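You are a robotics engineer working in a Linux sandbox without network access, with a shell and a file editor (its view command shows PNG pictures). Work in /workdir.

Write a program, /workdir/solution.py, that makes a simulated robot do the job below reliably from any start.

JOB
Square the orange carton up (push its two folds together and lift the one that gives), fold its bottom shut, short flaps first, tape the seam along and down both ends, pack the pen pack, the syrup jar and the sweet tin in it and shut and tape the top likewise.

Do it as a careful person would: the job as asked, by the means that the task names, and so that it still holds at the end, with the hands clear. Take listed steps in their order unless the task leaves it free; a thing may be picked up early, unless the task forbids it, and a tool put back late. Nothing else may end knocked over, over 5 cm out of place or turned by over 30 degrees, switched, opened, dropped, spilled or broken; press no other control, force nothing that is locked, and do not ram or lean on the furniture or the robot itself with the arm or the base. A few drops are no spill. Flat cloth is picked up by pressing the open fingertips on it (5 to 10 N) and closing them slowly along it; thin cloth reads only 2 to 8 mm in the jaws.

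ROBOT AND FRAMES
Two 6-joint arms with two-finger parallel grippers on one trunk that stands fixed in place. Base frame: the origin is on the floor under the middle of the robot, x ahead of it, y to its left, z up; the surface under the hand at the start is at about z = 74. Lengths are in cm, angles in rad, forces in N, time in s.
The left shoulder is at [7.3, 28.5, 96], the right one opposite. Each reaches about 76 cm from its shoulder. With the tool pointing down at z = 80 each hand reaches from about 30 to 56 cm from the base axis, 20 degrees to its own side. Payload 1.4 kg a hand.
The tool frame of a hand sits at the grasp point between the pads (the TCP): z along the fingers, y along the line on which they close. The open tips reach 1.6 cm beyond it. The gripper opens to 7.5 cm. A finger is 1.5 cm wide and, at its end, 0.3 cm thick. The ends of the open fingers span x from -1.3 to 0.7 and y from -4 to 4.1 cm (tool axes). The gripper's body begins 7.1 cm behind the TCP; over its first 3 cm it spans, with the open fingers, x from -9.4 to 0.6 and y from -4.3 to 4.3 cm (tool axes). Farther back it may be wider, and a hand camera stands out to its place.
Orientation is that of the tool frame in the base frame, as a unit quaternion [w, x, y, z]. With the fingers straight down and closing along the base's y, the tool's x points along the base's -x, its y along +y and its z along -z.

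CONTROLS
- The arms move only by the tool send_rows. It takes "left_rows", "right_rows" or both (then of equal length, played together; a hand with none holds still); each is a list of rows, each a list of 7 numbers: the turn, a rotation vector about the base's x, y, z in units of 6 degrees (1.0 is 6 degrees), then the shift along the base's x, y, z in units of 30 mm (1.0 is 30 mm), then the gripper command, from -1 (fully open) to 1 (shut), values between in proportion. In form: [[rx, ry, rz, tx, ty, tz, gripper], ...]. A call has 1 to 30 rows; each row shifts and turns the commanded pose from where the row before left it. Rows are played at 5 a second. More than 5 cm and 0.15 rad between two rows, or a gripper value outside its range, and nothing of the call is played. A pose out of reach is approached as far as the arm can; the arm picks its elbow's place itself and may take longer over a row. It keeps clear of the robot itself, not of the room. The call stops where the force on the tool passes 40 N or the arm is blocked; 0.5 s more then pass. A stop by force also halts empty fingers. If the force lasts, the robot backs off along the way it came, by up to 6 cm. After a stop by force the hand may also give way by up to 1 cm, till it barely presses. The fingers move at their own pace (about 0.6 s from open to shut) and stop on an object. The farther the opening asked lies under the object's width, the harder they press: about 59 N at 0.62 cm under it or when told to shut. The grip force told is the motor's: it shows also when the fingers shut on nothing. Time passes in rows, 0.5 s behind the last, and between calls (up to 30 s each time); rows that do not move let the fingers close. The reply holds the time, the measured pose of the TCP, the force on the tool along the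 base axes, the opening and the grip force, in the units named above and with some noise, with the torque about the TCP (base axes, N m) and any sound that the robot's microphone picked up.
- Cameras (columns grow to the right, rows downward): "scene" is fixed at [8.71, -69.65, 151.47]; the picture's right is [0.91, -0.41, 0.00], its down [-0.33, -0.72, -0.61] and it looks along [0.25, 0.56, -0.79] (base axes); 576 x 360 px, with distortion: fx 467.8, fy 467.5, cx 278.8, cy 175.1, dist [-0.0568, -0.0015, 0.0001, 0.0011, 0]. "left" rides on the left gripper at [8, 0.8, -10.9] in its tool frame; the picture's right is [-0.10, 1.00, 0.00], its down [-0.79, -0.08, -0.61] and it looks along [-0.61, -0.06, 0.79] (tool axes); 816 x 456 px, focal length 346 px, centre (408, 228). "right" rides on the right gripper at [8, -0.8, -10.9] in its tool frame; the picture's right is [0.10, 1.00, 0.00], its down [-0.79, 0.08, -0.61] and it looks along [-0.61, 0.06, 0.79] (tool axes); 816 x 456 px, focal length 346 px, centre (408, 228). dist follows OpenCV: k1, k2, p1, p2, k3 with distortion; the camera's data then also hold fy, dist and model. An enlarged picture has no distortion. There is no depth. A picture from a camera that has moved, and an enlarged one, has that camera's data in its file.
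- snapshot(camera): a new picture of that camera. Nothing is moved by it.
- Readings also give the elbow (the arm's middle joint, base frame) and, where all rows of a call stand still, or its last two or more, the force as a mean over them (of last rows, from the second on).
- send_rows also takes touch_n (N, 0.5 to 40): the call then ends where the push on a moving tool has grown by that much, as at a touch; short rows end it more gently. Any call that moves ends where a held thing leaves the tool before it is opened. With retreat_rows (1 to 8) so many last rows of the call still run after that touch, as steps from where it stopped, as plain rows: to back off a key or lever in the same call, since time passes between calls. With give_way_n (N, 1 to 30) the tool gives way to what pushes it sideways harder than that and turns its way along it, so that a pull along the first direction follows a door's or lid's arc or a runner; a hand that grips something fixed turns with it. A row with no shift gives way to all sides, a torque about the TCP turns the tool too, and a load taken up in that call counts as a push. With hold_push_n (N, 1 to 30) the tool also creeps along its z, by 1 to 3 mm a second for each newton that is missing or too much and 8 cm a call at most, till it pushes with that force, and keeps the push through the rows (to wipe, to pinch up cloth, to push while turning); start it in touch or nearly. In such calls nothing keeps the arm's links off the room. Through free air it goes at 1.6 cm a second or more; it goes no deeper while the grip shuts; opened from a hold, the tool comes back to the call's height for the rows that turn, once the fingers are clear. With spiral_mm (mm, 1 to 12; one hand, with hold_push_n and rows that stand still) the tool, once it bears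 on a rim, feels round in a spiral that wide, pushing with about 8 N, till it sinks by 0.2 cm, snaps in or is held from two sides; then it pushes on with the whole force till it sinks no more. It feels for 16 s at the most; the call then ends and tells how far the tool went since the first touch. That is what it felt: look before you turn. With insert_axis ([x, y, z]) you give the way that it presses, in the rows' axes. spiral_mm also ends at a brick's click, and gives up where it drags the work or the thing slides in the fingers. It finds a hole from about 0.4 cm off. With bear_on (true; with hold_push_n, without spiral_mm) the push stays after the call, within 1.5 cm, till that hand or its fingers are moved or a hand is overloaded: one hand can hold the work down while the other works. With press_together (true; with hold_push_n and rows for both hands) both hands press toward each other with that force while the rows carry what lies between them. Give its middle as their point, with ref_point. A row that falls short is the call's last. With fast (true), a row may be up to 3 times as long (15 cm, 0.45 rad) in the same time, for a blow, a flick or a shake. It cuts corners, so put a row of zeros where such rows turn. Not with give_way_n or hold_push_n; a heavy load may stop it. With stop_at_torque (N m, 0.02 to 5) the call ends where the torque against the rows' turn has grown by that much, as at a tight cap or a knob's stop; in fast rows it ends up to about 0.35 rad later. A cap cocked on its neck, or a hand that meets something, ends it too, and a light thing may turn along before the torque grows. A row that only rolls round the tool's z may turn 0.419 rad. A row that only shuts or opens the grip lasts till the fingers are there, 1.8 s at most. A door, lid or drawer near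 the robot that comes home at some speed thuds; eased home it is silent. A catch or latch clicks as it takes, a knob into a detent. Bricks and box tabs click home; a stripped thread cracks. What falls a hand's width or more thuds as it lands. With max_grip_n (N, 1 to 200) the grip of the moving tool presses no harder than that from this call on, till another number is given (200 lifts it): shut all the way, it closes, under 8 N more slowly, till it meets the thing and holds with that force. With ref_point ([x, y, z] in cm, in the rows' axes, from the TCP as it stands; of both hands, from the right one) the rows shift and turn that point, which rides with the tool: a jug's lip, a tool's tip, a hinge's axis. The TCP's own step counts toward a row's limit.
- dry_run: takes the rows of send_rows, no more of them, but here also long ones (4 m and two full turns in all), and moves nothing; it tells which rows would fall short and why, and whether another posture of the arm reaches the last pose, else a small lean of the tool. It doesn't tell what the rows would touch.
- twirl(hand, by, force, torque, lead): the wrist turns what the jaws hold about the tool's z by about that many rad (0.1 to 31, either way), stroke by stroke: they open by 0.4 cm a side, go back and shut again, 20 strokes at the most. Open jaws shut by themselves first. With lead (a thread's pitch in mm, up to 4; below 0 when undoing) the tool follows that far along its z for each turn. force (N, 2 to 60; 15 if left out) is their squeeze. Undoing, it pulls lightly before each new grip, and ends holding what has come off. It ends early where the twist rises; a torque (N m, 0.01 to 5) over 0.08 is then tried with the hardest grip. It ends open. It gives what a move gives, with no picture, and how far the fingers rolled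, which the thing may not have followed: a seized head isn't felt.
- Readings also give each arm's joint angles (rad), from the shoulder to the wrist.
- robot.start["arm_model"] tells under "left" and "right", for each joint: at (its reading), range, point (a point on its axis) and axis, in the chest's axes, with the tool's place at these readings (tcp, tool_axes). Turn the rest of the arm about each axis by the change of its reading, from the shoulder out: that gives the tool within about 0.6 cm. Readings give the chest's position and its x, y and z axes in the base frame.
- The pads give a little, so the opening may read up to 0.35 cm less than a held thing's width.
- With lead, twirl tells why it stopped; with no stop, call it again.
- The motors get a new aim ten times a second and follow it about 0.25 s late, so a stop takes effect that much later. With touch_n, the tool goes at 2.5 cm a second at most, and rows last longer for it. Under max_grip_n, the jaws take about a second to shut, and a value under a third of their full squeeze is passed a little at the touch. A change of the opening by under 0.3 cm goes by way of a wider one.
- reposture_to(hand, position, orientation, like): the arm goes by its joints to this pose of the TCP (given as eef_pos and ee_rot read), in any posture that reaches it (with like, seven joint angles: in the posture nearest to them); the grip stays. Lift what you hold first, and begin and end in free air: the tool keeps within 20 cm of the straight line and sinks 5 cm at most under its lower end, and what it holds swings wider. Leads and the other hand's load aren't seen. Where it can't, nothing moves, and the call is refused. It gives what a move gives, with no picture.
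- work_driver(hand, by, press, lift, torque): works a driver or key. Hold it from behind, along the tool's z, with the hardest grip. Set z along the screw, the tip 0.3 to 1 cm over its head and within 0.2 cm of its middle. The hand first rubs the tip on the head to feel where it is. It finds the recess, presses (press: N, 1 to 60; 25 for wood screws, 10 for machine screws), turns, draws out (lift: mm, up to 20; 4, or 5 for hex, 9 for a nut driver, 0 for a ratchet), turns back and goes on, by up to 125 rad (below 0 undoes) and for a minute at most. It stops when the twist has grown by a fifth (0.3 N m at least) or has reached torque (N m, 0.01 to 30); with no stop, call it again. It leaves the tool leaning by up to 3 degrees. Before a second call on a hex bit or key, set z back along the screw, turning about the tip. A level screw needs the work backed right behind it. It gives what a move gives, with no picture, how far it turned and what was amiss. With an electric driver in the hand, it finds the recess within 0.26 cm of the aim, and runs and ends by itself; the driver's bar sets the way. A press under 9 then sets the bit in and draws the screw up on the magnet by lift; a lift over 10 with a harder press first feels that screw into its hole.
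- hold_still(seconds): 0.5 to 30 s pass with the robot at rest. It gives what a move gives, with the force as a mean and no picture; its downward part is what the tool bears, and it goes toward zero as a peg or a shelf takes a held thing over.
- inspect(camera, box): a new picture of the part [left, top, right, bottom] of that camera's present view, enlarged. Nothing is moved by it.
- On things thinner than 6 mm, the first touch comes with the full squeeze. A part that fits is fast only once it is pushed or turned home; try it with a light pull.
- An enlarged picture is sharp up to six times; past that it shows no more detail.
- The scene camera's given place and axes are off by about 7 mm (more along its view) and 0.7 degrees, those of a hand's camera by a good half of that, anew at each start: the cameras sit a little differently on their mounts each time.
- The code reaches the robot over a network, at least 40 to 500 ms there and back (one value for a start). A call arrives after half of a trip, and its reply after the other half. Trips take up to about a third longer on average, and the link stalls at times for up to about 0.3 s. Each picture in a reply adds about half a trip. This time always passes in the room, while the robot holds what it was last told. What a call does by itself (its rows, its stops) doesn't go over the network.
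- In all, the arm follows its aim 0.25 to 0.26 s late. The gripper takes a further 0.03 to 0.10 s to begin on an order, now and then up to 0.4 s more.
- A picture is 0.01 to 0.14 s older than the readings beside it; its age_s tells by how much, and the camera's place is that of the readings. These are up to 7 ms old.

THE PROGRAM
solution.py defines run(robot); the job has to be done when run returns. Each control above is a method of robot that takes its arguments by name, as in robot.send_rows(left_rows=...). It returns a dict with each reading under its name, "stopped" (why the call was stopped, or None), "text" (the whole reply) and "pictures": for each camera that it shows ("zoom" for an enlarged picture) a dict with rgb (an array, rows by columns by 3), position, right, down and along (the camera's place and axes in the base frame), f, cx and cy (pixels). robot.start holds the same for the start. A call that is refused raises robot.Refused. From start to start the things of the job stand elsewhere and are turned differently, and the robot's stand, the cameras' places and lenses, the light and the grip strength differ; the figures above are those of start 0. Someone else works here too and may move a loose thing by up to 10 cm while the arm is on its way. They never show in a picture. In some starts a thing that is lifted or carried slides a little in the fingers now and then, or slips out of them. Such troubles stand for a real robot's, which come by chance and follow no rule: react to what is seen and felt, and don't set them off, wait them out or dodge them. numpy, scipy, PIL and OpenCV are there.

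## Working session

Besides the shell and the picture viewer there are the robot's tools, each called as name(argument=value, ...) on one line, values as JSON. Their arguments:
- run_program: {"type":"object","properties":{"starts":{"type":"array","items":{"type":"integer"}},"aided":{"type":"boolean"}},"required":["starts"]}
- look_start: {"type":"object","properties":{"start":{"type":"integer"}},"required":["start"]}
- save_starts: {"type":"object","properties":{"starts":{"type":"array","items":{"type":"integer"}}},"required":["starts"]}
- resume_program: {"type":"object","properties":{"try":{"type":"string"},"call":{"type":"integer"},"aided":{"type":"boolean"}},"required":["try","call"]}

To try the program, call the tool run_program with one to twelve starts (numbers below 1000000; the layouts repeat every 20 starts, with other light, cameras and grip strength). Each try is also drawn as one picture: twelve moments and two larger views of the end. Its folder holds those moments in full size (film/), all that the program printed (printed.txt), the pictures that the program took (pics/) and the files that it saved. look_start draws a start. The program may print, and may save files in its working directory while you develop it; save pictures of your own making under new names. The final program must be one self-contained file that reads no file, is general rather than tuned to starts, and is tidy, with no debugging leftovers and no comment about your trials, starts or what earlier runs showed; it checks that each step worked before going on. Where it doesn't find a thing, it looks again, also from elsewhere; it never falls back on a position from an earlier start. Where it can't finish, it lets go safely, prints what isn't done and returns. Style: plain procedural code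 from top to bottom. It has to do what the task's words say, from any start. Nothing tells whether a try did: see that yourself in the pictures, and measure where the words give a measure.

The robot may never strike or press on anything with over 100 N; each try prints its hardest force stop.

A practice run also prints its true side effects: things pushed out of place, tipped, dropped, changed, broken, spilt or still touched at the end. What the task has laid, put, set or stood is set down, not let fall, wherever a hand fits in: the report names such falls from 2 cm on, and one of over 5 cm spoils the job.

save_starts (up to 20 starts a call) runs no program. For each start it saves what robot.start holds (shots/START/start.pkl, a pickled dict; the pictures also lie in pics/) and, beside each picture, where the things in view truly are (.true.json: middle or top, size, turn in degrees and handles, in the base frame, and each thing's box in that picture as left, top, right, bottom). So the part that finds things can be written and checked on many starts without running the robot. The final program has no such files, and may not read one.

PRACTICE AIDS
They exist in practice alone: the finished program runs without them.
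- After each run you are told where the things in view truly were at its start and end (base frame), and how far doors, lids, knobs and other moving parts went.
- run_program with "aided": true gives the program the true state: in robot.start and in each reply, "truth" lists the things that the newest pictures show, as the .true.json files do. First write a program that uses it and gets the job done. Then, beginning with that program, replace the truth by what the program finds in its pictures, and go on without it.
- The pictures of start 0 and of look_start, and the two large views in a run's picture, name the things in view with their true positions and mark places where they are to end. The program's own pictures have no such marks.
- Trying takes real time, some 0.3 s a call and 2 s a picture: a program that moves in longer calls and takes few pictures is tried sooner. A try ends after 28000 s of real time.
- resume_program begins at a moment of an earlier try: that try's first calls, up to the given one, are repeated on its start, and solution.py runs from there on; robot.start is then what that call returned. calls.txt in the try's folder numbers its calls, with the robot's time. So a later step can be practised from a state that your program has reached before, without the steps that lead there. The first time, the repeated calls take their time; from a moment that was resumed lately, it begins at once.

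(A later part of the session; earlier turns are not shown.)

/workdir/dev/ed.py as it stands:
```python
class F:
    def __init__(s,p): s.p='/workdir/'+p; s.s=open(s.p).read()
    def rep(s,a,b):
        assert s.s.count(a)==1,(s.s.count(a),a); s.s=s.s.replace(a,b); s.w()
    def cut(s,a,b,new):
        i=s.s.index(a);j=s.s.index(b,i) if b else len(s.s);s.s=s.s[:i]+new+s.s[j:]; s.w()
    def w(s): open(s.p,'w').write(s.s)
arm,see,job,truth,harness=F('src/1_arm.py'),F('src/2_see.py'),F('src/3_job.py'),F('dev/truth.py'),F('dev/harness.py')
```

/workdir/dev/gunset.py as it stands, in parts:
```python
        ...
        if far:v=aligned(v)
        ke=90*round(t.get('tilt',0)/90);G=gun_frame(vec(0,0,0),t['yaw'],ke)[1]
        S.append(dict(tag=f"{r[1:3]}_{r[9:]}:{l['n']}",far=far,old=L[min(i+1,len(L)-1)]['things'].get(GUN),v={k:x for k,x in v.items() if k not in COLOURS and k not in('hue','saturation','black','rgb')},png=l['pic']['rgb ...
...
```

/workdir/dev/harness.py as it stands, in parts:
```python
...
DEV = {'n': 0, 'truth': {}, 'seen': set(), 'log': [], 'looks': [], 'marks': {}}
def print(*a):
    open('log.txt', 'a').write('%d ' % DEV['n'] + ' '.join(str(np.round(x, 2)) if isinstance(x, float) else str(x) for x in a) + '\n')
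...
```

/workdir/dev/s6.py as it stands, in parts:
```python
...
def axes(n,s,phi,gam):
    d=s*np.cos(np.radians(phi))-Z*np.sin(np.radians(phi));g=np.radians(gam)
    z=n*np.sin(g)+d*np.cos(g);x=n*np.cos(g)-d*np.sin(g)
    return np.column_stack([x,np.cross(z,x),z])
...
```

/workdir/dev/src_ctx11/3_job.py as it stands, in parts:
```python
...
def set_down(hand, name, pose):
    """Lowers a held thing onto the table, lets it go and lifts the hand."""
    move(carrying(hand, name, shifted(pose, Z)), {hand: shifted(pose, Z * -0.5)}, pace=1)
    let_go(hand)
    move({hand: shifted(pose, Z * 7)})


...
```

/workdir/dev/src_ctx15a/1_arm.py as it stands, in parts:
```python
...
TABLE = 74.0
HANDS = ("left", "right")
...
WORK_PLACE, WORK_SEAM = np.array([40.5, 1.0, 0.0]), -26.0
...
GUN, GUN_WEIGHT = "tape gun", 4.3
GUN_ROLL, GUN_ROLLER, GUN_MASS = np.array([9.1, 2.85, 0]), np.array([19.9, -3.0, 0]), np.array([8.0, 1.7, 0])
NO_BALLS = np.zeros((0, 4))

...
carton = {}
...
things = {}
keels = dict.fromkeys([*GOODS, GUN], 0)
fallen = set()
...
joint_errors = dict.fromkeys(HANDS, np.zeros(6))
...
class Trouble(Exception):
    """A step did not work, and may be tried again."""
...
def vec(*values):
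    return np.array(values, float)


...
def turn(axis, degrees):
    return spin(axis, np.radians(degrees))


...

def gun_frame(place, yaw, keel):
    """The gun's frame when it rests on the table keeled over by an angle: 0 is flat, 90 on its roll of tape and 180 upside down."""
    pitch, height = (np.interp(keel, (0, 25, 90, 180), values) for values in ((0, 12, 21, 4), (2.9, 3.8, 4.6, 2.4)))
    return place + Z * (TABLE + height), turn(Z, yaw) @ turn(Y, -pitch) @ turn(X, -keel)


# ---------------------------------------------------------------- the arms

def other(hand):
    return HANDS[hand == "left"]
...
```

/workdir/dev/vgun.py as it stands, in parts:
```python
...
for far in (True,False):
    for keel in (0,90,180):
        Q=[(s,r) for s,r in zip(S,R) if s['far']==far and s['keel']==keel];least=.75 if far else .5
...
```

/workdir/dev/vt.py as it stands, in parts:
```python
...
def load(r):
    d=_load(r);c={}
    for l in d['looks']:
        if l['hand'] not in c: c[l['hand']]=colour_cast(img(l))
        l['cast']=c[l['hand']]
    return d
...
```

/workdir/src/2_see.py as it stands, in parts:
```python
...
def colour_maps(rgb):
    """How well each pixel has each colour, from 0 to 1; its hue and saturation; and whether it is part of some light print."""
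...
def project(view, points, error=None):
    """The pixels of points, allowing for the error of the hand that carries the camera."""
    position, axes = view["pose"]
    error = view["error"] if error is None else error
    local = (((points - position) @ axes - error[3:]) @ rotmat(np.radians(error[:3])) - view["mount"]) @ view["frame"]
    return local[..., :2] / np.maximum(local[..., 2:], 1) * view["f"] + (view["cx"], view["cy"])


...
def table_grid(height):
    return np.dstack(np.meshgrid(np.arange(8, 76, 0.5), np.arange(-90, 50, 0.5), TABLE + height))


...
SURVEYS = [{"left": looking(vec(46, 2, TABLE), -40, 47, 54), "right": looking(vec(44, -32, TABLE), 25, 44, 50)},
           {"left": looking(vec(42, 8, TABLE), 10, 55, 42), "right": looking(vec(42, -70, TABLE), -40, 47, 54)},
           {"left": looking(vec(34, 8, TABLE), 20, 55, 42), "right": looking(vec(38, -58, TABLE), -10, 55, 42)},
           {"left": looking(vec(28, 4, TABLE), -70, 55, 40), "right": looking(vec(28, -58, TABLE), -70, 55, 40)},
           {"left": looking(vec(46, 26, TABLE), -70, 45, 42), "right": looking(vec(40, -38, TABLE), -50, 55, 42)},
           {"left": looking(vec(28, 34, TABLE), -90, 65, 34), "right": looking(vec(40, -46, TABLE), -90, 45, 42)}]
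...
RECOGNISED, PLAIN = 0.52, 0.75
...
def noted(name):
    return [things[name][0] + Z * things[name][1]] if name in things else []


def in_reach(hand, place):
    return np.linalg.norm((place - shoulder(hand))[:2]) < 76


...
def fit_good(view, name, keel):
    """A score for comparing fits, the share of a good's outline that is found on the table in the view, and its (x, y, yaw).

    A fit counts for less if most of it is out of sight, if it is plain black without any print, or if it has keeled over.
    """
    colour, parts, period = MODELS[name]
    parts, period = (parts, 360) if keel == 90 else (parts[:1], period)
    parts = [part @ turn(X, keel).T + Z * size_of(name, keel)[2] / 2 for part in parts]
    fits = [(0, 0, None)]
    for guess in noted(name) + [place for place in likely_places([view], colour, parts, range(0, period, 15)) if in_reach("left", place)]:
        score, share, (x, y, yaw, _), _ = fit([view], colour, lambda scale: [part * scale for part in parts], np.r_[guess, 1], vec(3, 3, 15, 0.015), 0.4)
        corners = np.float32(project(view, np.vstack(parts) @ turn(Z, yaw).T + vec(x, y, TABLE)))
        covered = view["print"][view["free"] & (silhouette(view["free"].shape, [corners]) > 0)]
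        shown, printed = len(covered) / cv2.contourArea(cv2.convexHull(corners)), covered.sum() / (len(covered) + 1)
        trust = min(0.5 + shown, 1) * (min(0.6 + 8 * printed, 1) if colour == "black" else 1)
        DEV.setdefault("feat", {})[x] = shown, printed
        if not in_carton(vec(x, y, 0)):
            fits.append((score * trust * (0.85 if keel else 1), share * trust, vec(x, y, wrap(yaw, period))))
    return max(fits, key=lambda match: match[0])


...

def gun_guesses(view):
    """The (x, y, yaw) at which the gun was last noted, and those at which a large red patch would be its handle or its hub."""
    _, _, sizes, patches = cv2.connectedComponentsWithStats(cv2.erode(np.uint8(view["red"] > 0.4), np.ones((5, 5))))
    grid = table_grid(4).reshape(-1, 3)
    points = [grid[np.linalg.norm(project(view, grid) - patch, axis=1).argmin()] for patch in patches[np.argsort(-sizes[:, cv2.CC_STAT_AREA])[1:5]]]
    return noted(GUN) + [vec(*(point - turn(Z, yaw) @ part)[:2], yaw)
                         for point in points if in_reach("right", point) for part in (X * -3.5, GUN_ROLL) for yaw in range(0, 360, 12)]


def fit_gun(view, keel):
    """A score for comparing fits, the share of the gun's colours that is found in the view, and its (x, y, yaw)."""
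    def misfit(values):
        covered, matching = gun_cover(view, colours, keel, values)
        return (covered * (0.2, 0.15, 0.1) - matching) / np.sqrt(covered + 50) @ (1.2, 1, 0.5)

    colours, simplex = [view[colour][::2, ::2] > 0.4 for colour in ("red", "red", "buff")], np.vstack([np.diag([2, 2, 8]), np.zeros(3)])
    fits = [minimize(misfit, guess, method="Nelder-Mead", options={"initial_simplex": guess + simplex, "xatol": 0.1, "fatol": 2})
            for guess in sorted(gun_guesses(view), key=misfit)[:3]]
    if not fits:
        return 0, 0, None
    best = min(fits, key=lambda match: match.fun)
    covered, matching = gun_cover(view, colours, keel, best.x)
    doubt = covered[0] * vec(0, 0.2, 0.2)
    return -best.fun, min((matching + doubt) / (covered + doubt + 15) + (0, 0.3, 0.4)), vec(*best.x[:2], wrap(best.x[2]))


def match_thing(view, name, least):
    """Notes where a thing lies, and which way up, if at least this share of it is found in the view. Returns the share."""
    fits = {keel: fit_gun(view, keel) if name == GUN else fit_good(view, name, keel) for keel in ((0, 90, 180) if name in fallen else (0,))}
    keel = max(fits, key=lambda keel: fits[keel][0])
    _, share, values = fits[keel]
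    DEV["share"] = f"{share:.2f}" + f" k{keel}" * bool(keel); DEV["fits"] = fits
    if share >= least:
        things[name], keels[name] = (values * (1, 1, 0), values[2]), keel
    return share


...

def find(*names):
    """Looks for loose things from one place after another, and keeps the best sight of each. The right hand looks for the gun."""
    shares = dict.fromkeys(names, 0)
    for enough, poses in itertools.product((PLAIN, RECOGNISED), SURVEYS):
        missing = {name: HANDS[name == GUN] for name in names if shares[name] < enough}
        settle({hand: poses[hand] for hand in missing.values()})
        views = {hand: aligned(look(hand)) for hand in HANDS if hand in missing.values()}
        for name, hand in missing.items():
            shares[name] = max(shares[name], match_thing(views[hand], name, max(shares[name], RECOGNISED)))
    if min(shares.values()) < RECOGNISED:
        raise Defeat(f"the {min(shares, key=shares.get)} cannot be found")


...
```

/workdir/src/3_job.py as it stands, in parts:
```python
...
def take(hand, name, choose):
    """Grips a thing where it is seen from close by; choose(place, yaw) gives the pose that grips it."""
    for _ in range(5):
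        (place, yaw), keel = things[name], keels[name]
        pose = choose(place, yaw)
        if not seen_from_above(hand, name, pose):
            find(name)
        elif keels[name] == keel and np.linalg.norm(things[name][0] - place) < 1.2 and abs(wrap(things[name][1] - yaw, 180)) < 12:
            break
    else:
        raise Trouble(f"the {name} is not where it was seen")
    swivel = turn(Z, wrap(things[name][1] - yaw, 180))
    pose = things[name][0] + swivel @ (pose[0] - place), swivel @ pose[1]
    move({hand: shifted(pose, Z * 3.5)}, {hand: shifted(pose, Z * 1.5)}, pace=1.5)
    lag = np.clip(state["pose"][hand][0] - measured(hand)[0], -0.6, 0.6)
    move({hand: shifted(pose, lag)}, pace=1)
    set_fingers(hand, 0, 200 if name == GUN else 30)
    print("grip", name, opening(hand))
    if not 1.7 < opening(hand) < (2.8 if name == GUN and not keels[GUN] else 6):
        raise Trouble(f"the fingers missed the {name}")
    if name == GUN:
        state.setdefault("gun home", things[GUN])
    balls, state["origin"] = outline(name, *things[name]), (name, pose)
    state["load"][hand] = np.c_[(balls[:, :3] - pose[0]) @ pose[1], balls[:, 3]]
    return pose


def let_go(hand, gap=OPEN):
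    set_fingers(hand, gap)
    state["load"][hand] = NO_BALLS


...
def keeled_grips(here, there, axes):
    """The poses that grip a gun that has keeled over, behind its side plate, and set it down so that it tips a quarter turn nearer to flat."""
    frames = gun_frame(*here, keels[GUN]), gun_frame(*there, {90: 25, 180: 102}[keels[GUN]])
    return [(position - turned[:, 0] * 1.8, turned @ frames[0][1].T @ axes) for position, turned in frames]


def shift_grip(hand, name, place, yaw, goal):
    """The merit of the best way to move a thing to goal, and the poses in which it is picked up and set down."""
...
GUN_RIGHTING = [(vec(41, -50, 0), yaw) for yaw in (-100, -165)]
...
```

View /workdir/v/a.png

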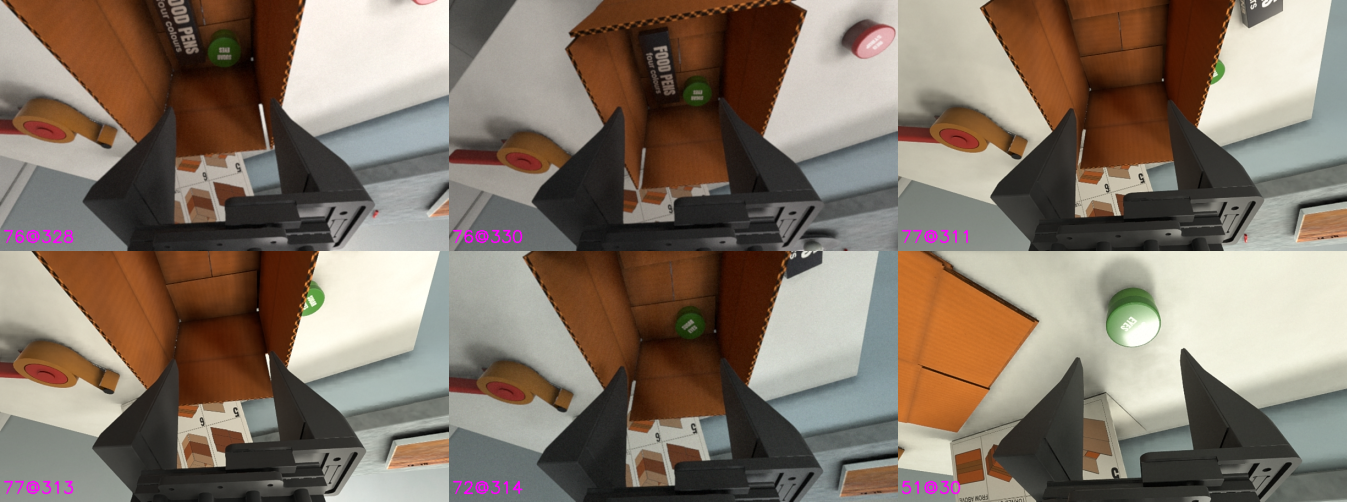

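```bash
cd /workdir; cat > /tmp/e.py <<'E'
from ed import *
see.rep('min(0.6 + 8 * printed, 1)','min(0.5 + 10 * printed, 1)')
arm.rep('''NO_BALLS = np''','''# The gun rests flat (0), keeled over by an angle, or on its nose; for each of these, its roll, its pitch and the height of its frame.
GUN_RESTS = {0: (0, 0, 2.9), 25: (25, 12, 3.8), 90: (90, 21, 4.6), 102: (102, 18.7, 4.3), 180: (180, 4, 2.4), "nose": (90, -47, 14)}
NO_BALLS = np''')
arm.cut('''def gun_frame(''','''

# ---------------------------------------------------------------- the arms''','''def gun_frame(place, yaw, keel):
    roll, pitch, height = GUN_RESTS[keel]
    return place + Z * (TABLE + height), turn(Z, yaw) @ turn(Y, -pitch) @ turn(X, -roll)
''')
see.cut('def gun_guesses(view):','def fit_gun','''def gun_guesses(view, keel):
    """The (x, y, yaw) at which the gun was last noted, and those at which a large red patch would be its handle or its hub."""
    _, _, sizes, patches = cv2.connectedComponentsWithStats(cv2.erode(np.uint8(view["red"] > 0.4), np.ones((5, 5))))
    (position, axes), guesses = gun_frame(Z * -TABLE, 0, keel), noted(GUN)
    for part in position + np.array([X * -3.5, GUN_ROLL]) @ axes.T:
        grid = table_grid(part[2] + 1.1).reshape(-1, 3)
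        points = [grid[np.linalg.norm(project(view, grid) - patch, axis=1).argmin()] for patch in patches[np.argsort(-sizes[:, cv2.CC_STAT_AREA])[1:5]]]
        guesses += [vec(*(point - turn(Z, yaw) @ part)[:2], yaw) for point in points if in_reach("right", point) for yaw in range(0, 360, 12)]
    return guesses


''')
see.rep('sorted(gun_guesses(view), key','sorted(gun_guesses(view, keel), key')
see.rep('''    fits = {keel: fit_gun(view, keel) if name == GUN else fit_good(view, name, keel) for keel in ((0, 90, 180) if name in fallen else (0,))}
''','''    rests = [0] + ([90, 180] + ["nose"] * (name == GUN)) * (name in fallen)
    fits = {keel: fit_gun(view, keel) if name == GUN else fit_good(view, name, keel) for keel in rests}
''')
job.rep('{90: 25, 180: 102}[keels[GUN]]','102 if keels[GUN] == 180 else 25')
g=F('dev/gunset.py')
g.rep("'092')","'092','093')")
g.rep("ke=90*round(t.get('tilt',0)/90);","ke=90*round(t.get('tilt',0)/90);ke='nose' if ke==90 and r=='093_start81' and l['n']>483 else ke;")
g=F('dev/vgun.py');g.rep("for keel in (0,90,180):","for keel in (0,90,180,'nose')[:3+far]:")
E
./py /tmp/e.py; time ./py dev/gunset.py; time ./py dev/vgun.py
```

```text
645
cpu 0.5235734040728685
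far 0 118 / 148 mean [-0.4  0.5 -0.6] sd [0.69, 0.68, 0.85] max [2.5 2.2 2.8] share [0.76, 0.83, 0.92]
   missed 81_40:6(0.00) 81_51:473(0.66) 83_55:6(0.00) 83_57:6(0.00) 85_40:6(0.00) 85_40:102(0.70) 85_54:103(0.15) 85_55:6(0.00) 85_57:6(0.00) 86_40:6(0.00) 86_55:6(0.00) 86_57:6(0.00) 87_40:6(0.00) 87_47:406(0.59)
   WRONG 76_48:5 0.97 [  2.8   7.4 -33.7] nose
far 90 36 / 43 mean [-0.1  0.1 -0. ] sd [0.38, 0.45, 1.63] max [0.8 1.8 3.9] share [0.77, 0.81, 0.85]
   missed 81_53:831(0.73) 85_40:152(0.58) 85_50:166(0.41) 85_54:180(0.46) 87_47:380(0.72) 87_47:388(0.00)
   WRONG 87_47:378 0.91 [ 2.3 -1.  13.1] nose
   WRONG 87_47:380 0.72 [ 4.3 -0.7  9.3] nose
far 180 41 / 58 mean [-0.1  0.2  1.2] sd [0.5, 0.54, 0.79] max [1.7 1.7 2.8] share [0.75, 0.77, 0.87]
   missed 76_48:497(0.74) 76_48:499(0.66) 85_50:144(0.00) 85_50:146(0.48) 85_54:161(0.61) 85_57:128(0.50) 85_57:164(0.00) 87_47:272(0.70) 87_47:274(0.75) 87_47:335(0.00) 87_47:337(0.73) 87_47:437(0.72) 87_47:439(0.06) 87_47:441(0.68)
far nose 5 / 5 mean [ 0.9 -1.2 -0.6] sd [0.82, 0.71, 1.57] max [2.  2.1 2.6] share [0.87, 0.87, 0.91]
   missed
close 0 336 / 336 mean [-0.3  0.2 -0.6] sd [0.27, 0.24, 0.78] max [1.2 2.3 5.8] share [0.58, 0.91, 0.95]
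   missed
close 90 21 / 23 mean [-0.3 -0.1 -0.5] sd [0.52, 0.2, 0.58] max [2.3 0.6 1.5] share [0.83, 0.91, 0.93]
   missed 87_47:382(0.39)
   WRONG 87_57:251 0.80 [  2.7  -0.4 -98.1] 90
close 180 23 / 27 mean [-0.2 -0.2  1. ] sd [0.21, 0.17, 0.71] max [0.5 0.4 2. ] share [0.67, 0.83, 0.89]
   missed 87_55:114(0.00)
   WRONG 87_47:343 0.55 [-3.1  0.6  0.6] 180
   WRONG 87_47:345 0.63 [ 2.9  0.1 -1.3] 90
   WRONG 87_57:167 0.65 [-0.6 -1.1 -0.3] 90
real	1m54.576s
user	1m50.252s
sys	0m3.691s

real	3m4.318s
user	5m58.320s
sys	0m1.494s
```

```bash
cd /workdir; cat > /tmp/a.py <<'E'
from vt import *
S=pickle.load(open('/tmp/gunset.pkl','rb'))
for s in S:
    if s['keel']=='nose' or s['tag'] in('76_48:5','87_47:378','87_47:380','87_47:382'):
        rgb=cv2.imdecode(s['png'],1);v={**s['v'],'rgb':rgb,**colour_maps(rgb/s['cast'])};things.clear();fallen.add(GUN);match_thing(v,GUN,1e-9)
        print(s['tag'],s['keel'],*[f"{k}:{f[0]:.0f}/{f[1]:.2f}" for k,f in DEV['fits'].items()])
for l in load('087_start47')['looks']:
    if l['n'] in(378,380,382,388):print(l['truth'][GUN]['centre'])
carton.update(posture='upright',centre=WORK_PLACE,seam=WORK_SEAM);things.clear();keels[GUN]='nose'
joint_errors.update(dict.fromkeys(HANDS,np.zeros(6)))
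for p in (vec(38,-27,0),vec(42,-40,0)):
  print([(y,round(float(max(shift_grip('right',GUN,p,y,g)[0] for g in GUN_RIGHTING)),1)) for y in range(0,360,30)])
E
./py /tmp/a.py
```

```text
76_48:5 0 0:38/0.00 90:28/0.77 180:24/0.00 nose:38/0.97
87_47:378 90 0:34/0.62 90:28/0.98 180:32/0.94 nose:44/0.91
87_47:380 90 0:33/0.66 90:37/0.96 180:31/0.78 nose:42/0.72
87_47:382 90 0:24/0.00 90:48/0.39 180:24/0.36 nose:45/0.41
93_81:495 nose 0:21/0.84 90:16/0.65 180:17/0.83 nose:42/0.94
93_81:497 nose 0:0/0.00 90:0/0.00 180:0/0.00 nose:0/0.00
93_81:499 nose 0:26/0.91 90:18/0.69 180:20/0.94 nose:42/0.88
93_81:501 nose 0:0/0.00 90:0/0.00 180:0/0.00 nose:0/0.00
93_81:503 nose 0:26/0.90 90:18/0.64 180:19/0.94 nose:35/0.87
93_81:505 nose 0:0/0.00 90:0/0.00 180:0/0.00 nose:0/0.00
93_81:511 nose 0:27/0.92 90:18/0.81 180:20/0.92 nose:40/0.91
93_81:513 nose 0:0/0.00 90:0/0.00 180:0/0.00 nose:0/0.00
93_81:528 nose 0:0/0.00 90:0/0.00 180:0/0.00 nose:0/0.00
93_81:588 nose 0:27/0.92 90:18/0.77 180:19/0.91 nose:39/0.92
[31.1, -51.5, 81.7]
[31.1, -51.5, 81.7]
[38.0, -48.8, 78.9]
[38.1, -48.8, 78.9]
[(0, 0.4), (30, 0.4), (60, 0.4), (90, 0.4), (120, 0.6), (150, 0.6), (180, 0.6), (210, 0.6), (240, 0.6), (270, 0.6), (300, 0.1), (330, 0.2)]
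[(0, 0.4), (30, 0.4), (60, 0.4), (90, 0.6), (120, 0.6), (150, 0.6), (180, 0.6), (210, 0.6), (240, 0.6), (270, 0.0), (300, 0.1), (330, 0.1)]
```

```bash
cd /workdir; cat > /tmp/e.py <<'E'
from ed import *
see.rep('''    return -best.fun, min((matching''','''    score = -best.fun * (0.9 if keel == "nose" else 1)
    return score, min((matching''')
see.rep('def find(*names):','def find(*names, first=0):')
see.rep('(PLAIN, RECOGNISED), SURVEYS):','(PLAIN, RECOGNISED), SURVEYS[first:] + SURVEYS[:first]):')
job.rep('''    for _ in range(5):
        (place, yaw), keel''','''    for k in range(5):
        (place, yaw), keel''')
job.rep('''pose):
            find(name)
''','''pose):
            find(name, first=k)
''')
E
./py /tmp/e.py; grep -n "def steps" -B22 -A25 dev/harness.py
```

```text
44-            _note(robot.start); begin(robot); state['scene'] = {k: v for k, v in robot.start['pictures']['scene'].items() if k != 'rgb'}
45-        experiment()
46-    except Exception as e:
47-        print('EXC', repr(e), [f'{f.name}:{f.lineno}' for f in traceback.extract_tb(e.__traceback__)][1:])
48-    finally:
49-        pickle.dump({k: DEV[k] for k in ('log', 'looks', 'marks')}, open('log.pkl', 'wb'))
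50-_move = move
51-def peek(tag='', size=42, cam=None):
52-    c = state['scene']; p = carton['centre'] + Z * 88; q = np.array([c['right'], c['down'], c['along']]) @ (p - c['position']); u, v = q[:2] / q[2] * c['f'] + [c['cx'], c['cy']]; w = min(180, size * c['f'] / q[2] / 2)
53-    u = np.clip(u, w * 1.6, 576 - w * 1.6); v = np.clip(v, w, 360 - w)
54-    call('inspect', camera='scene', box=[int(u - w * 1.6), int(v - w), int(u + w * 1.6), int(v + w)]); DEV['fresh'] = DEV['seen']
55-    print(tag, show(truth_carton()), *[f"{h[0]} {(fingertip(h) - spot(0, 0, RIM.get(carton['posture'], 74))) @ turn(Z, carton['seam'])} F{vec(*state['reply'][h + '_ft_force']) @ turn(Z, carton['seam'])}" for h in HANDS])
56-    if cam: call('snapshot', camera=cam)
57-def move(*steps, gaps=None, **k):
58-    if not DEV.get('film') or traceback.extract_stack()[-2].name == 'travel': return _move(*steps, gaps=gaps, **k)
59-    for i, s in enumerate(steps):
60-        _move(s, gaps={h: np.broadcast_to(g, len(steps))[i] for h, g in (gaps or {}).items()}, **k); peek(cam=DEV.get('cam'))
61-_back_off = back_off
62-def back_off():
63-    try: peek('trouble', 55)
64-    except Exception: pass
65-    _back_off()
66:def steps(a=0, b=99):
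67-    for k, (what, f) in list(enumerate(STAGES))[a:b + 1]:
68-        mark(str(k)); f()
69-    mark('end')
```

```bash
cd /workdir; echo "def experiment(): steps(12)" | ./mk 093_start81:12
```

```text
093_start81 resume at call 493
```

resume_program(try="093_start81", call=493, aided=true)

```text
start 81: the program ran to its end; ended at 1092 s after 67 calls; force stops 0; side effects: kit gun on the floor; picture: runs/094_start81/film.png
truly, at the start (base frame, cm): orange carton middle [40.6, -15.3, 74.2], turned -101.0 degrees; pen pack middle [53.8, 8.3, 75.1], turned -105.0 degrees; orange carton inside top [35.7, -14.3, 81.8], turned -101.0 degrees; syrup jar middle [54.1, 28.2, 75.9], turned 59.0 degrees; sweet tin middle [42.8, 4.9, 75.4], turned -177.0 degrees; orange carton front bottom flap middle [31.4, -13.5, 74.2], turned to 0.0 degrees (shut 90.0, open 0.0); orange carton left bottom flap middle [32.3, -10.6, 74.8], turned to 0.0 degrees (shut 90.0, open 0.0); orange carton left wall middle [41.1, -12.3, 74.8], turned to 2.0 degrees (shut 90.0, open 0.0); orange carton back bottom flap middle [28.5, -28.2, 75.1], turned to 0.0 degrees (shut 90.0, open 0.0); orange carton back wall middle [37.8, -30.0, 75.1], turned to 178.0 degrees (shut 90.0, open 0.0); orange carton right bottom flap middle [28.4, -31.3, 74.4], turned to -0.0 degrees (shut 90.0, open 0.0); orange carton right wall middle [37.2, -33.0, 74.4], turned to 2.0 degrees (shut 90.0, open 0.0); orange carton left top flap middle [50.0, -14.0, 74.8], turned to 0.0 degrees (shut 90.0, open 0.0); orange carton front top flap middle [49.8, -17.0, 74.2], turned to 0.0 degrees (shut 90.0, open 0.0); orange carton back top flap middle [47.0, -31.7, 75.1], turned to 0.0 degrees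 (shut 90.0, open 0.0); orange carton right top flap middle [46.0, -34.6, 74.4], turned to -0.0 degrees (shut 90.0, open 0.0)
truly, at the end (base frame, cm): orange carton middle [43.7, 8.5, 79.7], turned -30.0 degrees; pen pack middle [40.0, -1.9, 75.8], turned 151.0 degrees; orange carton inside top [39.9, 1.8, 74.8], turned -30.0 degrees; syrup jar middle [42.7, 3.8, 76.4], turned 119.0 degrees; sweet tin middle [47.2, 0.8, 76.1], turned -176.0 degrees; orange carton back wall middle [36.5, -5.1, 79.7], turned to 92.1 degrees (shut 90.0, open 0.0); orange carton back top flap middle [38.4, -1.8, 85.3], turned to 90.2 degrees (shut 90.0, open 0.0); orange carton left top flap middle [34.2, 5.2, 84.9], turned to 90.1 degrees (shut 90.0, open 0.0); orange carton right top flap middle [46.0, -1.9, 84.8], turned to 92.4 degrees (shut 90.0, open 0.0); orange carton right wall middle [49.3, -3.7, 79.7], turned to 87.9 degrees (shut 90.0, open 0.0); orange carton left wall middle [30.8, 7.0, 79.7], turned to 87.9 degrees (shut 90.0, open 0.0); orange carton front top flap middle [41.8, 5.2, 85.3], turned to 90.3 degrees (shut 90.0, open 0.0); orange carton back bottom flap middle [38.4, -1.8, 74.2], turned to 90.0 degrees (shut 90.0, open 0.0); orange carton left bottom flap middle [34.2, 5.2, 74.5], turned to 89.7 degrees (shut 90.0, open 0.0); orange carton front bottom flap middle [41.8, 5.2, 74.2], turned to 90.0 degrees (shut 90.0, open 0.0); leaflet middle [73.5, -6.6, 87.3], turned -98.0 degrees
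truly, parts that move: orange carton front bottom flap turns from 90 (shut) to 0 (open) degrees: 0 at the start, -7.2 to 90.4 on the way, 90 at the end; orange carton left bottom flap turns from 90 (shut) to 0 (open) degrees: 0 at the start, -1.7 to 172 on the way, 89.7 at the end; orange carton left wall turns from 90 (shut) to 0 (open) degrees: 2 at the start, 2 to 135 on the way, 87.9 at the end; orange carton back bottom flap turns from 90 (shut) to 0 (open) degrees: 0 at the start, -0.5 to 90.4 on the way, 90 at the end; orange carton back wall turns from 90 (shut) to 0 (open) degrees: 178 at the start, 45 to 178 on the way, 92.1 at the end; orange carton right bottom flap turns from 90 (shut) to 0 (open) degrees: -0 at the start, -0 to 172 on the way, 89.7 at the end; orange carton right wall turns from 90 (shut) to 0 (open) degrees: 2 at the start, 2 to 135 on the way, 87.9 at the end; orange carton left top flap turns from 90 (shut) to 0 (open) degrees: 0 at the start, -1.5 to 170.6 on the way, 90.1 at the end
```

```bash
cd /workdir; cut -c1-200 runs/094_start81/log.txt | head -30; ls runs/094_start81/film; head -14 runs/094_start81/calls.txt | cut -c1-150; wc -l runs/094_start81/calls.txt
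```

```text
0 resumed 093_start81:12 ['stopped', 'text', 'time_s', 'left_eef_pos']
493 == 12 0s 19:10:37
495 gun 62,-12,-6 .84 E23.3 T90
497 gun NOT .00  T90 [41.2, -22.9, 82.7] 146.0
499 gun NOT .00  T90 [41.2, -22.9, 82.7] 146.0
501 gun NOT .00  T90 [41.2, -22.9, 82.7] 146.0
503 gun 33,-41,51 .77 E3.7 T90
505 gun 31,-37,58 .96 E3.8 T90
507 gun 30,-40,33 .57 E1.5 T90
509 gun 31,-39,52 .74 E1.7 T90
511 gun 29,-39,57 .70 E1.1 T90
511 Trouble while trying to move the tape gun: the tape gun is not where it was seen.
512 trouble  [40.1  1.7] se-30 sh-2 fa92 ne90 le90 ri90 l [-22.5  10.3  18.4] F[0.4 0.8 0. ] r [ 12.  -40.3  -3.7] F[-1.3 -1.1  0.1]
518 gun 31,-40,51 .64 E1.7 T90
520 gun NOT .00  T90 [32.3, -35.7, 78.9] 55.0
522 gun NOT .48  T90 [32.3, -35.7, 78.9] 55.0
524 gun 30,-41,46 .93 E0.7 T90
526 gun 29,-39,58 .83 E1.1 T90
528 gun 29,-39,55 .56 E1.0 T90
531 grip tape gun 5.09
531 Trouble while trying to move the tape gun: the fingers missed the tape gun.
532 trouble  [40.1  1.7] se-30 sh-2 fa92 ne90 le90 ri90 l [-22.6  10.2  18.3] F[ 1.2 -0.1  0.9] r [ 11.  -40.7  -9.9] F[ 0.7 -0.5  3.7]
538 gun NOT .00  T88 [31.2, -35.3, 83.6] 51.0
540 gun NOT .00  T88 [31.2, -35.3, 83.6] 51.0
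542 gun NOT .00  T88 [31.2, -35.3, 83.6] 51.0
544 gun NOT .00  T88 [31.2, -35.3, 83.6] 51.0
546 gun NOT .00  T88 [31.2, -35.3, 83.6] 51.0
548 gun NOT .00  T88 [31.2, -35.3, 83.6] 51.0
550 gun NOT .00  T88 [31.2, -35.3, 83.6] 51.0
552 gun NOT .00  T88 [31.2, -35.3, 83.6] 51.0
00_0s.png
01_38s.png
02_74s.png
03_102s.png
04_184s.png
05_261s.png
06_362s.png
07_503s.png
08_701s.png
09_820s.png
10_963s.png
11_1092s.png
1 2.5 s send_rows
2 2.8 s snapshot
3 3.3 s snapshot
4 4.9 s send_rows
5 5.2 s snapshot
6 5.7 s snapshot
7 8.5 s send_rows
8 8.8 s snapshot
9 10.4 s send_rows
10 10.7 s snapshot
11 14.4 s send_rows
12 14.7 s snapshot
13 17.7 s send_rows
14 18.0 s snapshot
560 runs/094_start81/calls.txt
```

View /workdir/runs/094_start81/film.png

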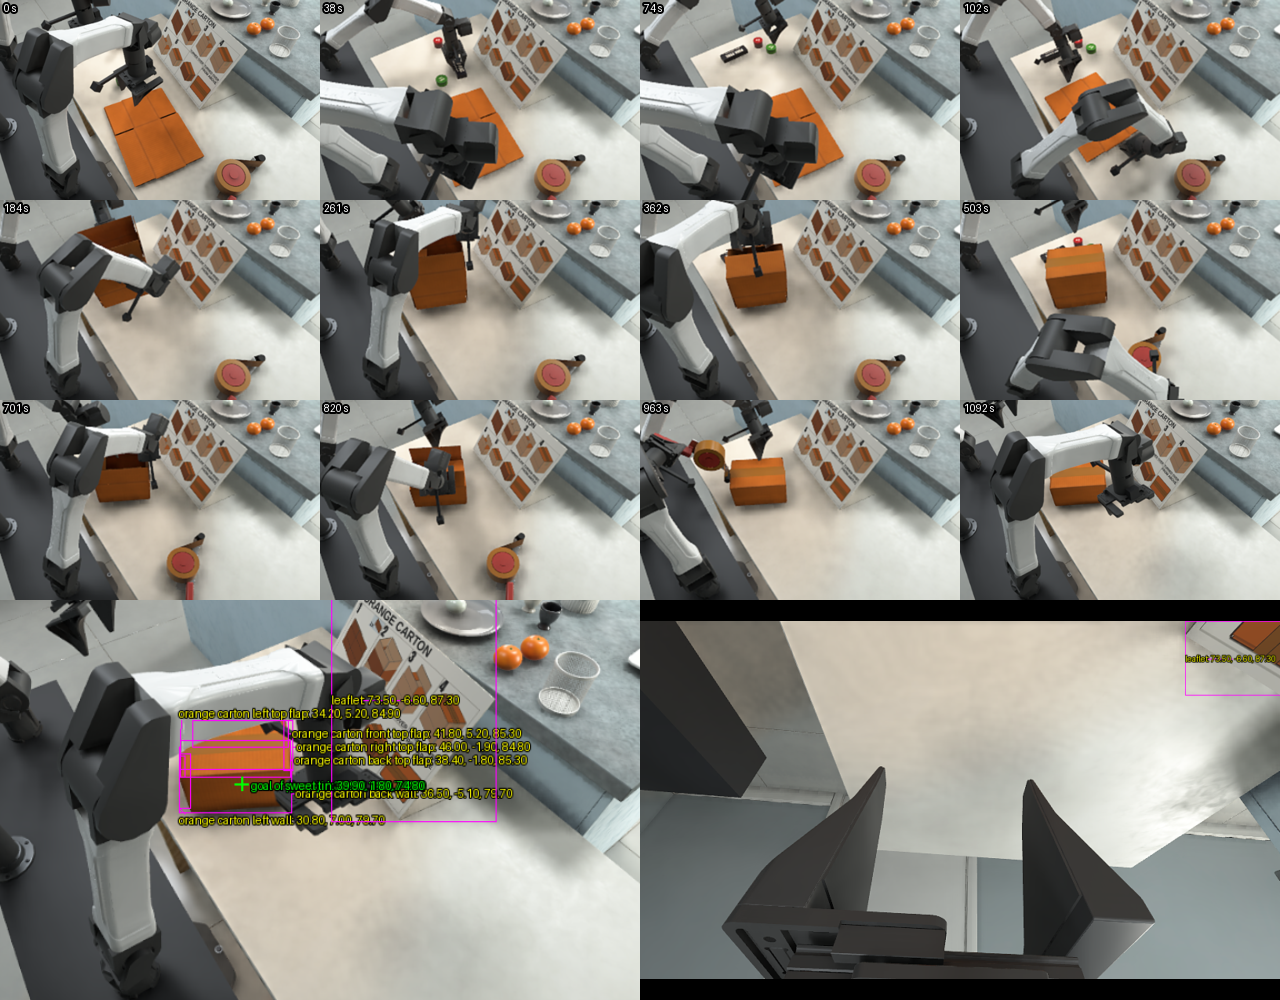

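```bash
cd /workdir; cat > /tmp/e.py <<'E'
from ed import *
job.rep('''        raise Trouble(f"the fingers missed the {name}")''','''        let_go(hand)
        raise Trouble(f"the fingers missed the {name}")''')
E
./py /tmp/e.py; grep -c fallen dev/harness.py; echo "def experiment(): fallen.add(GUN); steps(12)" | ./mk 093_start81:12
```

```text
0
093_start81 resume at call 493
```

resume_program(try="093_start81", call=493, aided=true)

```text
start 81: the program ran to its end; ended at 1126 s after 62 calls; force stops 0; side effects: none; picture: runs/095_start81/film.png
truly, at the start (base frame, cm): orange carton middle [40.6, -15.3, 74.2], turned -101.0 degrees; pen pack middle [53.8, 8.3, 75.1], turned -105.0 degrees; orange carton inside top [35.7, -14.3, 81.8], turned -101.0 degrees; syrup jar middle [54.1, 28.2, 75.9], turned 59.0 degrees; sweet tin middle [42.8, 4.9, 75.4], turned -177.0 degrees; orange carton front bottom flap middle [31.4, -13.5, 74.2], turned to 0.0 degrees (shut 90.0, open 0.0); orange carton left bottom flap middle [32.3, -10.6, 74.8], turned to 0.0 degrees (shut 90.0, open 0.0); orange carton left wall middle [41.1, -12.3, 74.8], turned to 2.0 degrees (shut 90.0, open 0.0); orange carton back bottom flap middle [28.5, -28.2, 75.1], turned to 0.0 degrees (shut 90.0, open 0.0); orange carton back wall middle [37.8, -30.0, 75.1], turned to 178.0 degrees (shut 90.0, open 0.0); orange carton right bottom flap middle [28.4, -31.3, 74.4], turned to -0.0 degrees (shut 90.0, open 0.0); orange carton right wall middle [37.2, -33.0, 74.4], turned to 2.0 degrees (shut 90.0, open 0.0); orange carton left top flap middle [50.0, -14.0, 74.8], turned to 0.0 degrees (shut 90.0, open 0.0); orange carton front top flap middle [49.8, -17.0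, 74.2], turned to 0.0 degrees (shut 90.0, open 0.0); orange carton back top flap middle [47.0, -31.7, 75.1], turned to 0.0 degrees (shut 90.0, open 0.0); orange carton right top flap middle [46.0, -34.6, 74.4], turned to -0.0 degrees (shut 90.0, open 0.0)
truly, at the end (base frame, cm): orange carton middle [43.7, 8.5, 79.7], turned -30.0 degrees; red tape gun middle [47.5, -56.3, 76.9], turned 23.0 degrees; orange carton left top flap middle [34.2, 5.2, 84.9], turned to 90.1 degrees (shut 90.0, open 0.0); orange carton left wall middle [30.8, 7.0, 79.7], turned to 87.9 degrees (shut 90.0, open 0.0); orange carton front top flap middle [41.8, 5.2, 85.3], turned to 90.3 degrees (shut 90.0, open 0.0); orange carton back top flap middle [38.4, -1.8, 85.3], turned to 90.2 degrees (shut 90.0, open 0.0); orange carton right top flap middle [46.0, -1.9, 84.8], turned to 92.4 degrees (shut 90.0, open 0.0); orange carton back wall middle [36.5, -5.1, 79.7], turned to 92.1 degrees (shut 90.0, open 0.0); orange carton right wall middle [49.3, -3.7, 79.7], turned to 87.9 degrees (shut 90.0, open 0.0)
truly, parts that move: orange carton front bottom flap turns from 90 (shut) to 0 (open) degrees: 0 at the start, 0 to 0 on the way, 0 at the end; orange carton left bottom flap turns from 90 (shut) to 0 (open) degrees: 0 at the start, 0 to 0 on the way, 0 at the end; orange carton left wall turns from 90 (shut) to 0 (open) degrees: 2 at the start, 2 to 87.9 on the way, 87.9 at the end; orange carton back bottom flap turns from 90 (shut) to 0 (open) degrees: 0 at the start, 0 to 90 on the way, 90 at the end; orange carton back wall turns from 90 (shut) to 0 (open) degrees: 178 at the start, 92.1 to 178 on the way, 92.1 at the end; orange carton right bottom flap turns from 90 (shut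) to 0 (open) degrees: -0 at the start, -0 to -0 on the way, -0 at the end; orange carton right wall turns from 90 (shut) to 0 (open) degrees: 2 at the start, 2 to 87.9 on the way, 87.9 at the end; orange carton left top flap turns from 90 (shut) to 0 (open) degrees: 0 at the start, 0 to 90.1 on the way, 90.1 at the end
```

```bash
cd /workdir; cut -c1-200 runs/095_start81/log.txt | head -40
```

```text
0 resumed 093_start81:12 ['stopped', 'text', 'time_s', 'left_eef_pos']
493 == 12 0s 19:15:21
495 gun 44,-24,145 .93 knose E1.5 T90
497 gun 44,-24,145 .00 knose E1.9 T90
500 grip tape gun 3.38
507 gun 39,-46,-155 .72 E0.1
509 gun 38,-47,-154 .78 E1.0
511 gun 38,-47,-154 .92 E0.6
514 grip tape gun 2.17
517   ! ['travel', 'move', 'move', 'play'] {'stopped': 'stopped in row 8 (right hand): the held thing left the tool; the commanded pose is now the measured one', 'heard': 'thud', 'stopped in row 8 (ri
517 Trouble while trying to move the tape gun: stopped in row 8 (right hand): the held thing left the tool; the commanded pose is now the measured one.
518 trouble  [40.1  1.7] se-30 sh-2 fa92 ne90 le90 ri90 l [-22.5  10.3  18.3] F[-0.8  0.2 -0.7] r [ 32.8 -45.4   5.3] F[-0.5 -0.3 -1. ]
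525 gun 57,-54,112 .86 E0.7
527 gun 54,-51,112 .92 k180 E3.5
529 gun 58,-55,115 .62 E1.7
531 gun 53,-50,111 .80 k180 E5.6
533 gun 57,-54,112 .67 E0.3
535 gun 56,-55,111 .91 E0.7
538 grip tape gun 2.2
544 gun 35,-50,49 .86 E0.1
546 gun 35,-50,49 .98 E0.7
549 grip tape gun 2.17
555 gun 43,-61,23 .97 E0.5
555 == end 1125s 19:18:32
```

```bash
cd /workdir; ./mkfinal; cp solution.py dev/final_096.py; cp -r src dev/src_ctx15b; python3 -m pyflakes solution.py 2>&1 | head; cat > /tmp/u.py <<'E'
import ast,re
s=open('/workdir/solution.py').read();t=ast.parse(s)
for f in ast.walk(t):
    if isinstance(f,ast.FunctionDef):
        st={n.id for n in ast.walk(f) if isinstance(n,ast.Name) and isinstance(n.ctx,ast.Store)}|{a.arg for a in f.args.args};ld={n.id for n in ast.walk(f) if isinstance(n,ast.Name) and isinstance(n.ctx,ast.Load)}
        if st-ld-{'_'}:print(f.name,st-ld-{'_'})
ld={n.id for n in ast.walk(t) if isinstance(n,ast.Name) and isinstance(n.ctx,ast.Load)}
print([n.name for n in t.body if isinstance(n,ast.FunctionDef) and n.name not in ld],[x.id for n in t.body if isinstance(n,ast.Assign) for x in ast.walk(n.targets[0]) if isinstance(x,ast.Name) and x.id not in ld])
import builtins
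al={n.id for n in ast.walk(t) if isinstance(n,ast.Name) and isinstance(n.ctx,ast.Store)}|{n.name for n in ast.walk(t) if isinstance(n,(ast.FunctionDef,ast.ClassDef,ast.ExceptHandler))}|{a.arg for a in ast.walk(t) if isinstance(a,ast.arg)}
print(ld-al-set(dir(builtins)));print(re.findall(r'truth|DEV|open\(|pickle',s),max(map(len,s.split('\n'))))
E
python3 /tmp/u.py
```

```text
1720 lines
['print(f"Trouble while trying to {what}: {trouble}.")', 'print(f"Stopped because {reason}. Not done: {\', \'.join(what ']
python3.13: No module named pyflakes
['run'] []
{'minimize', 'np', 'cv2', 're', 'itertools', 'Rotation', 'suppress'}
[] 169
```

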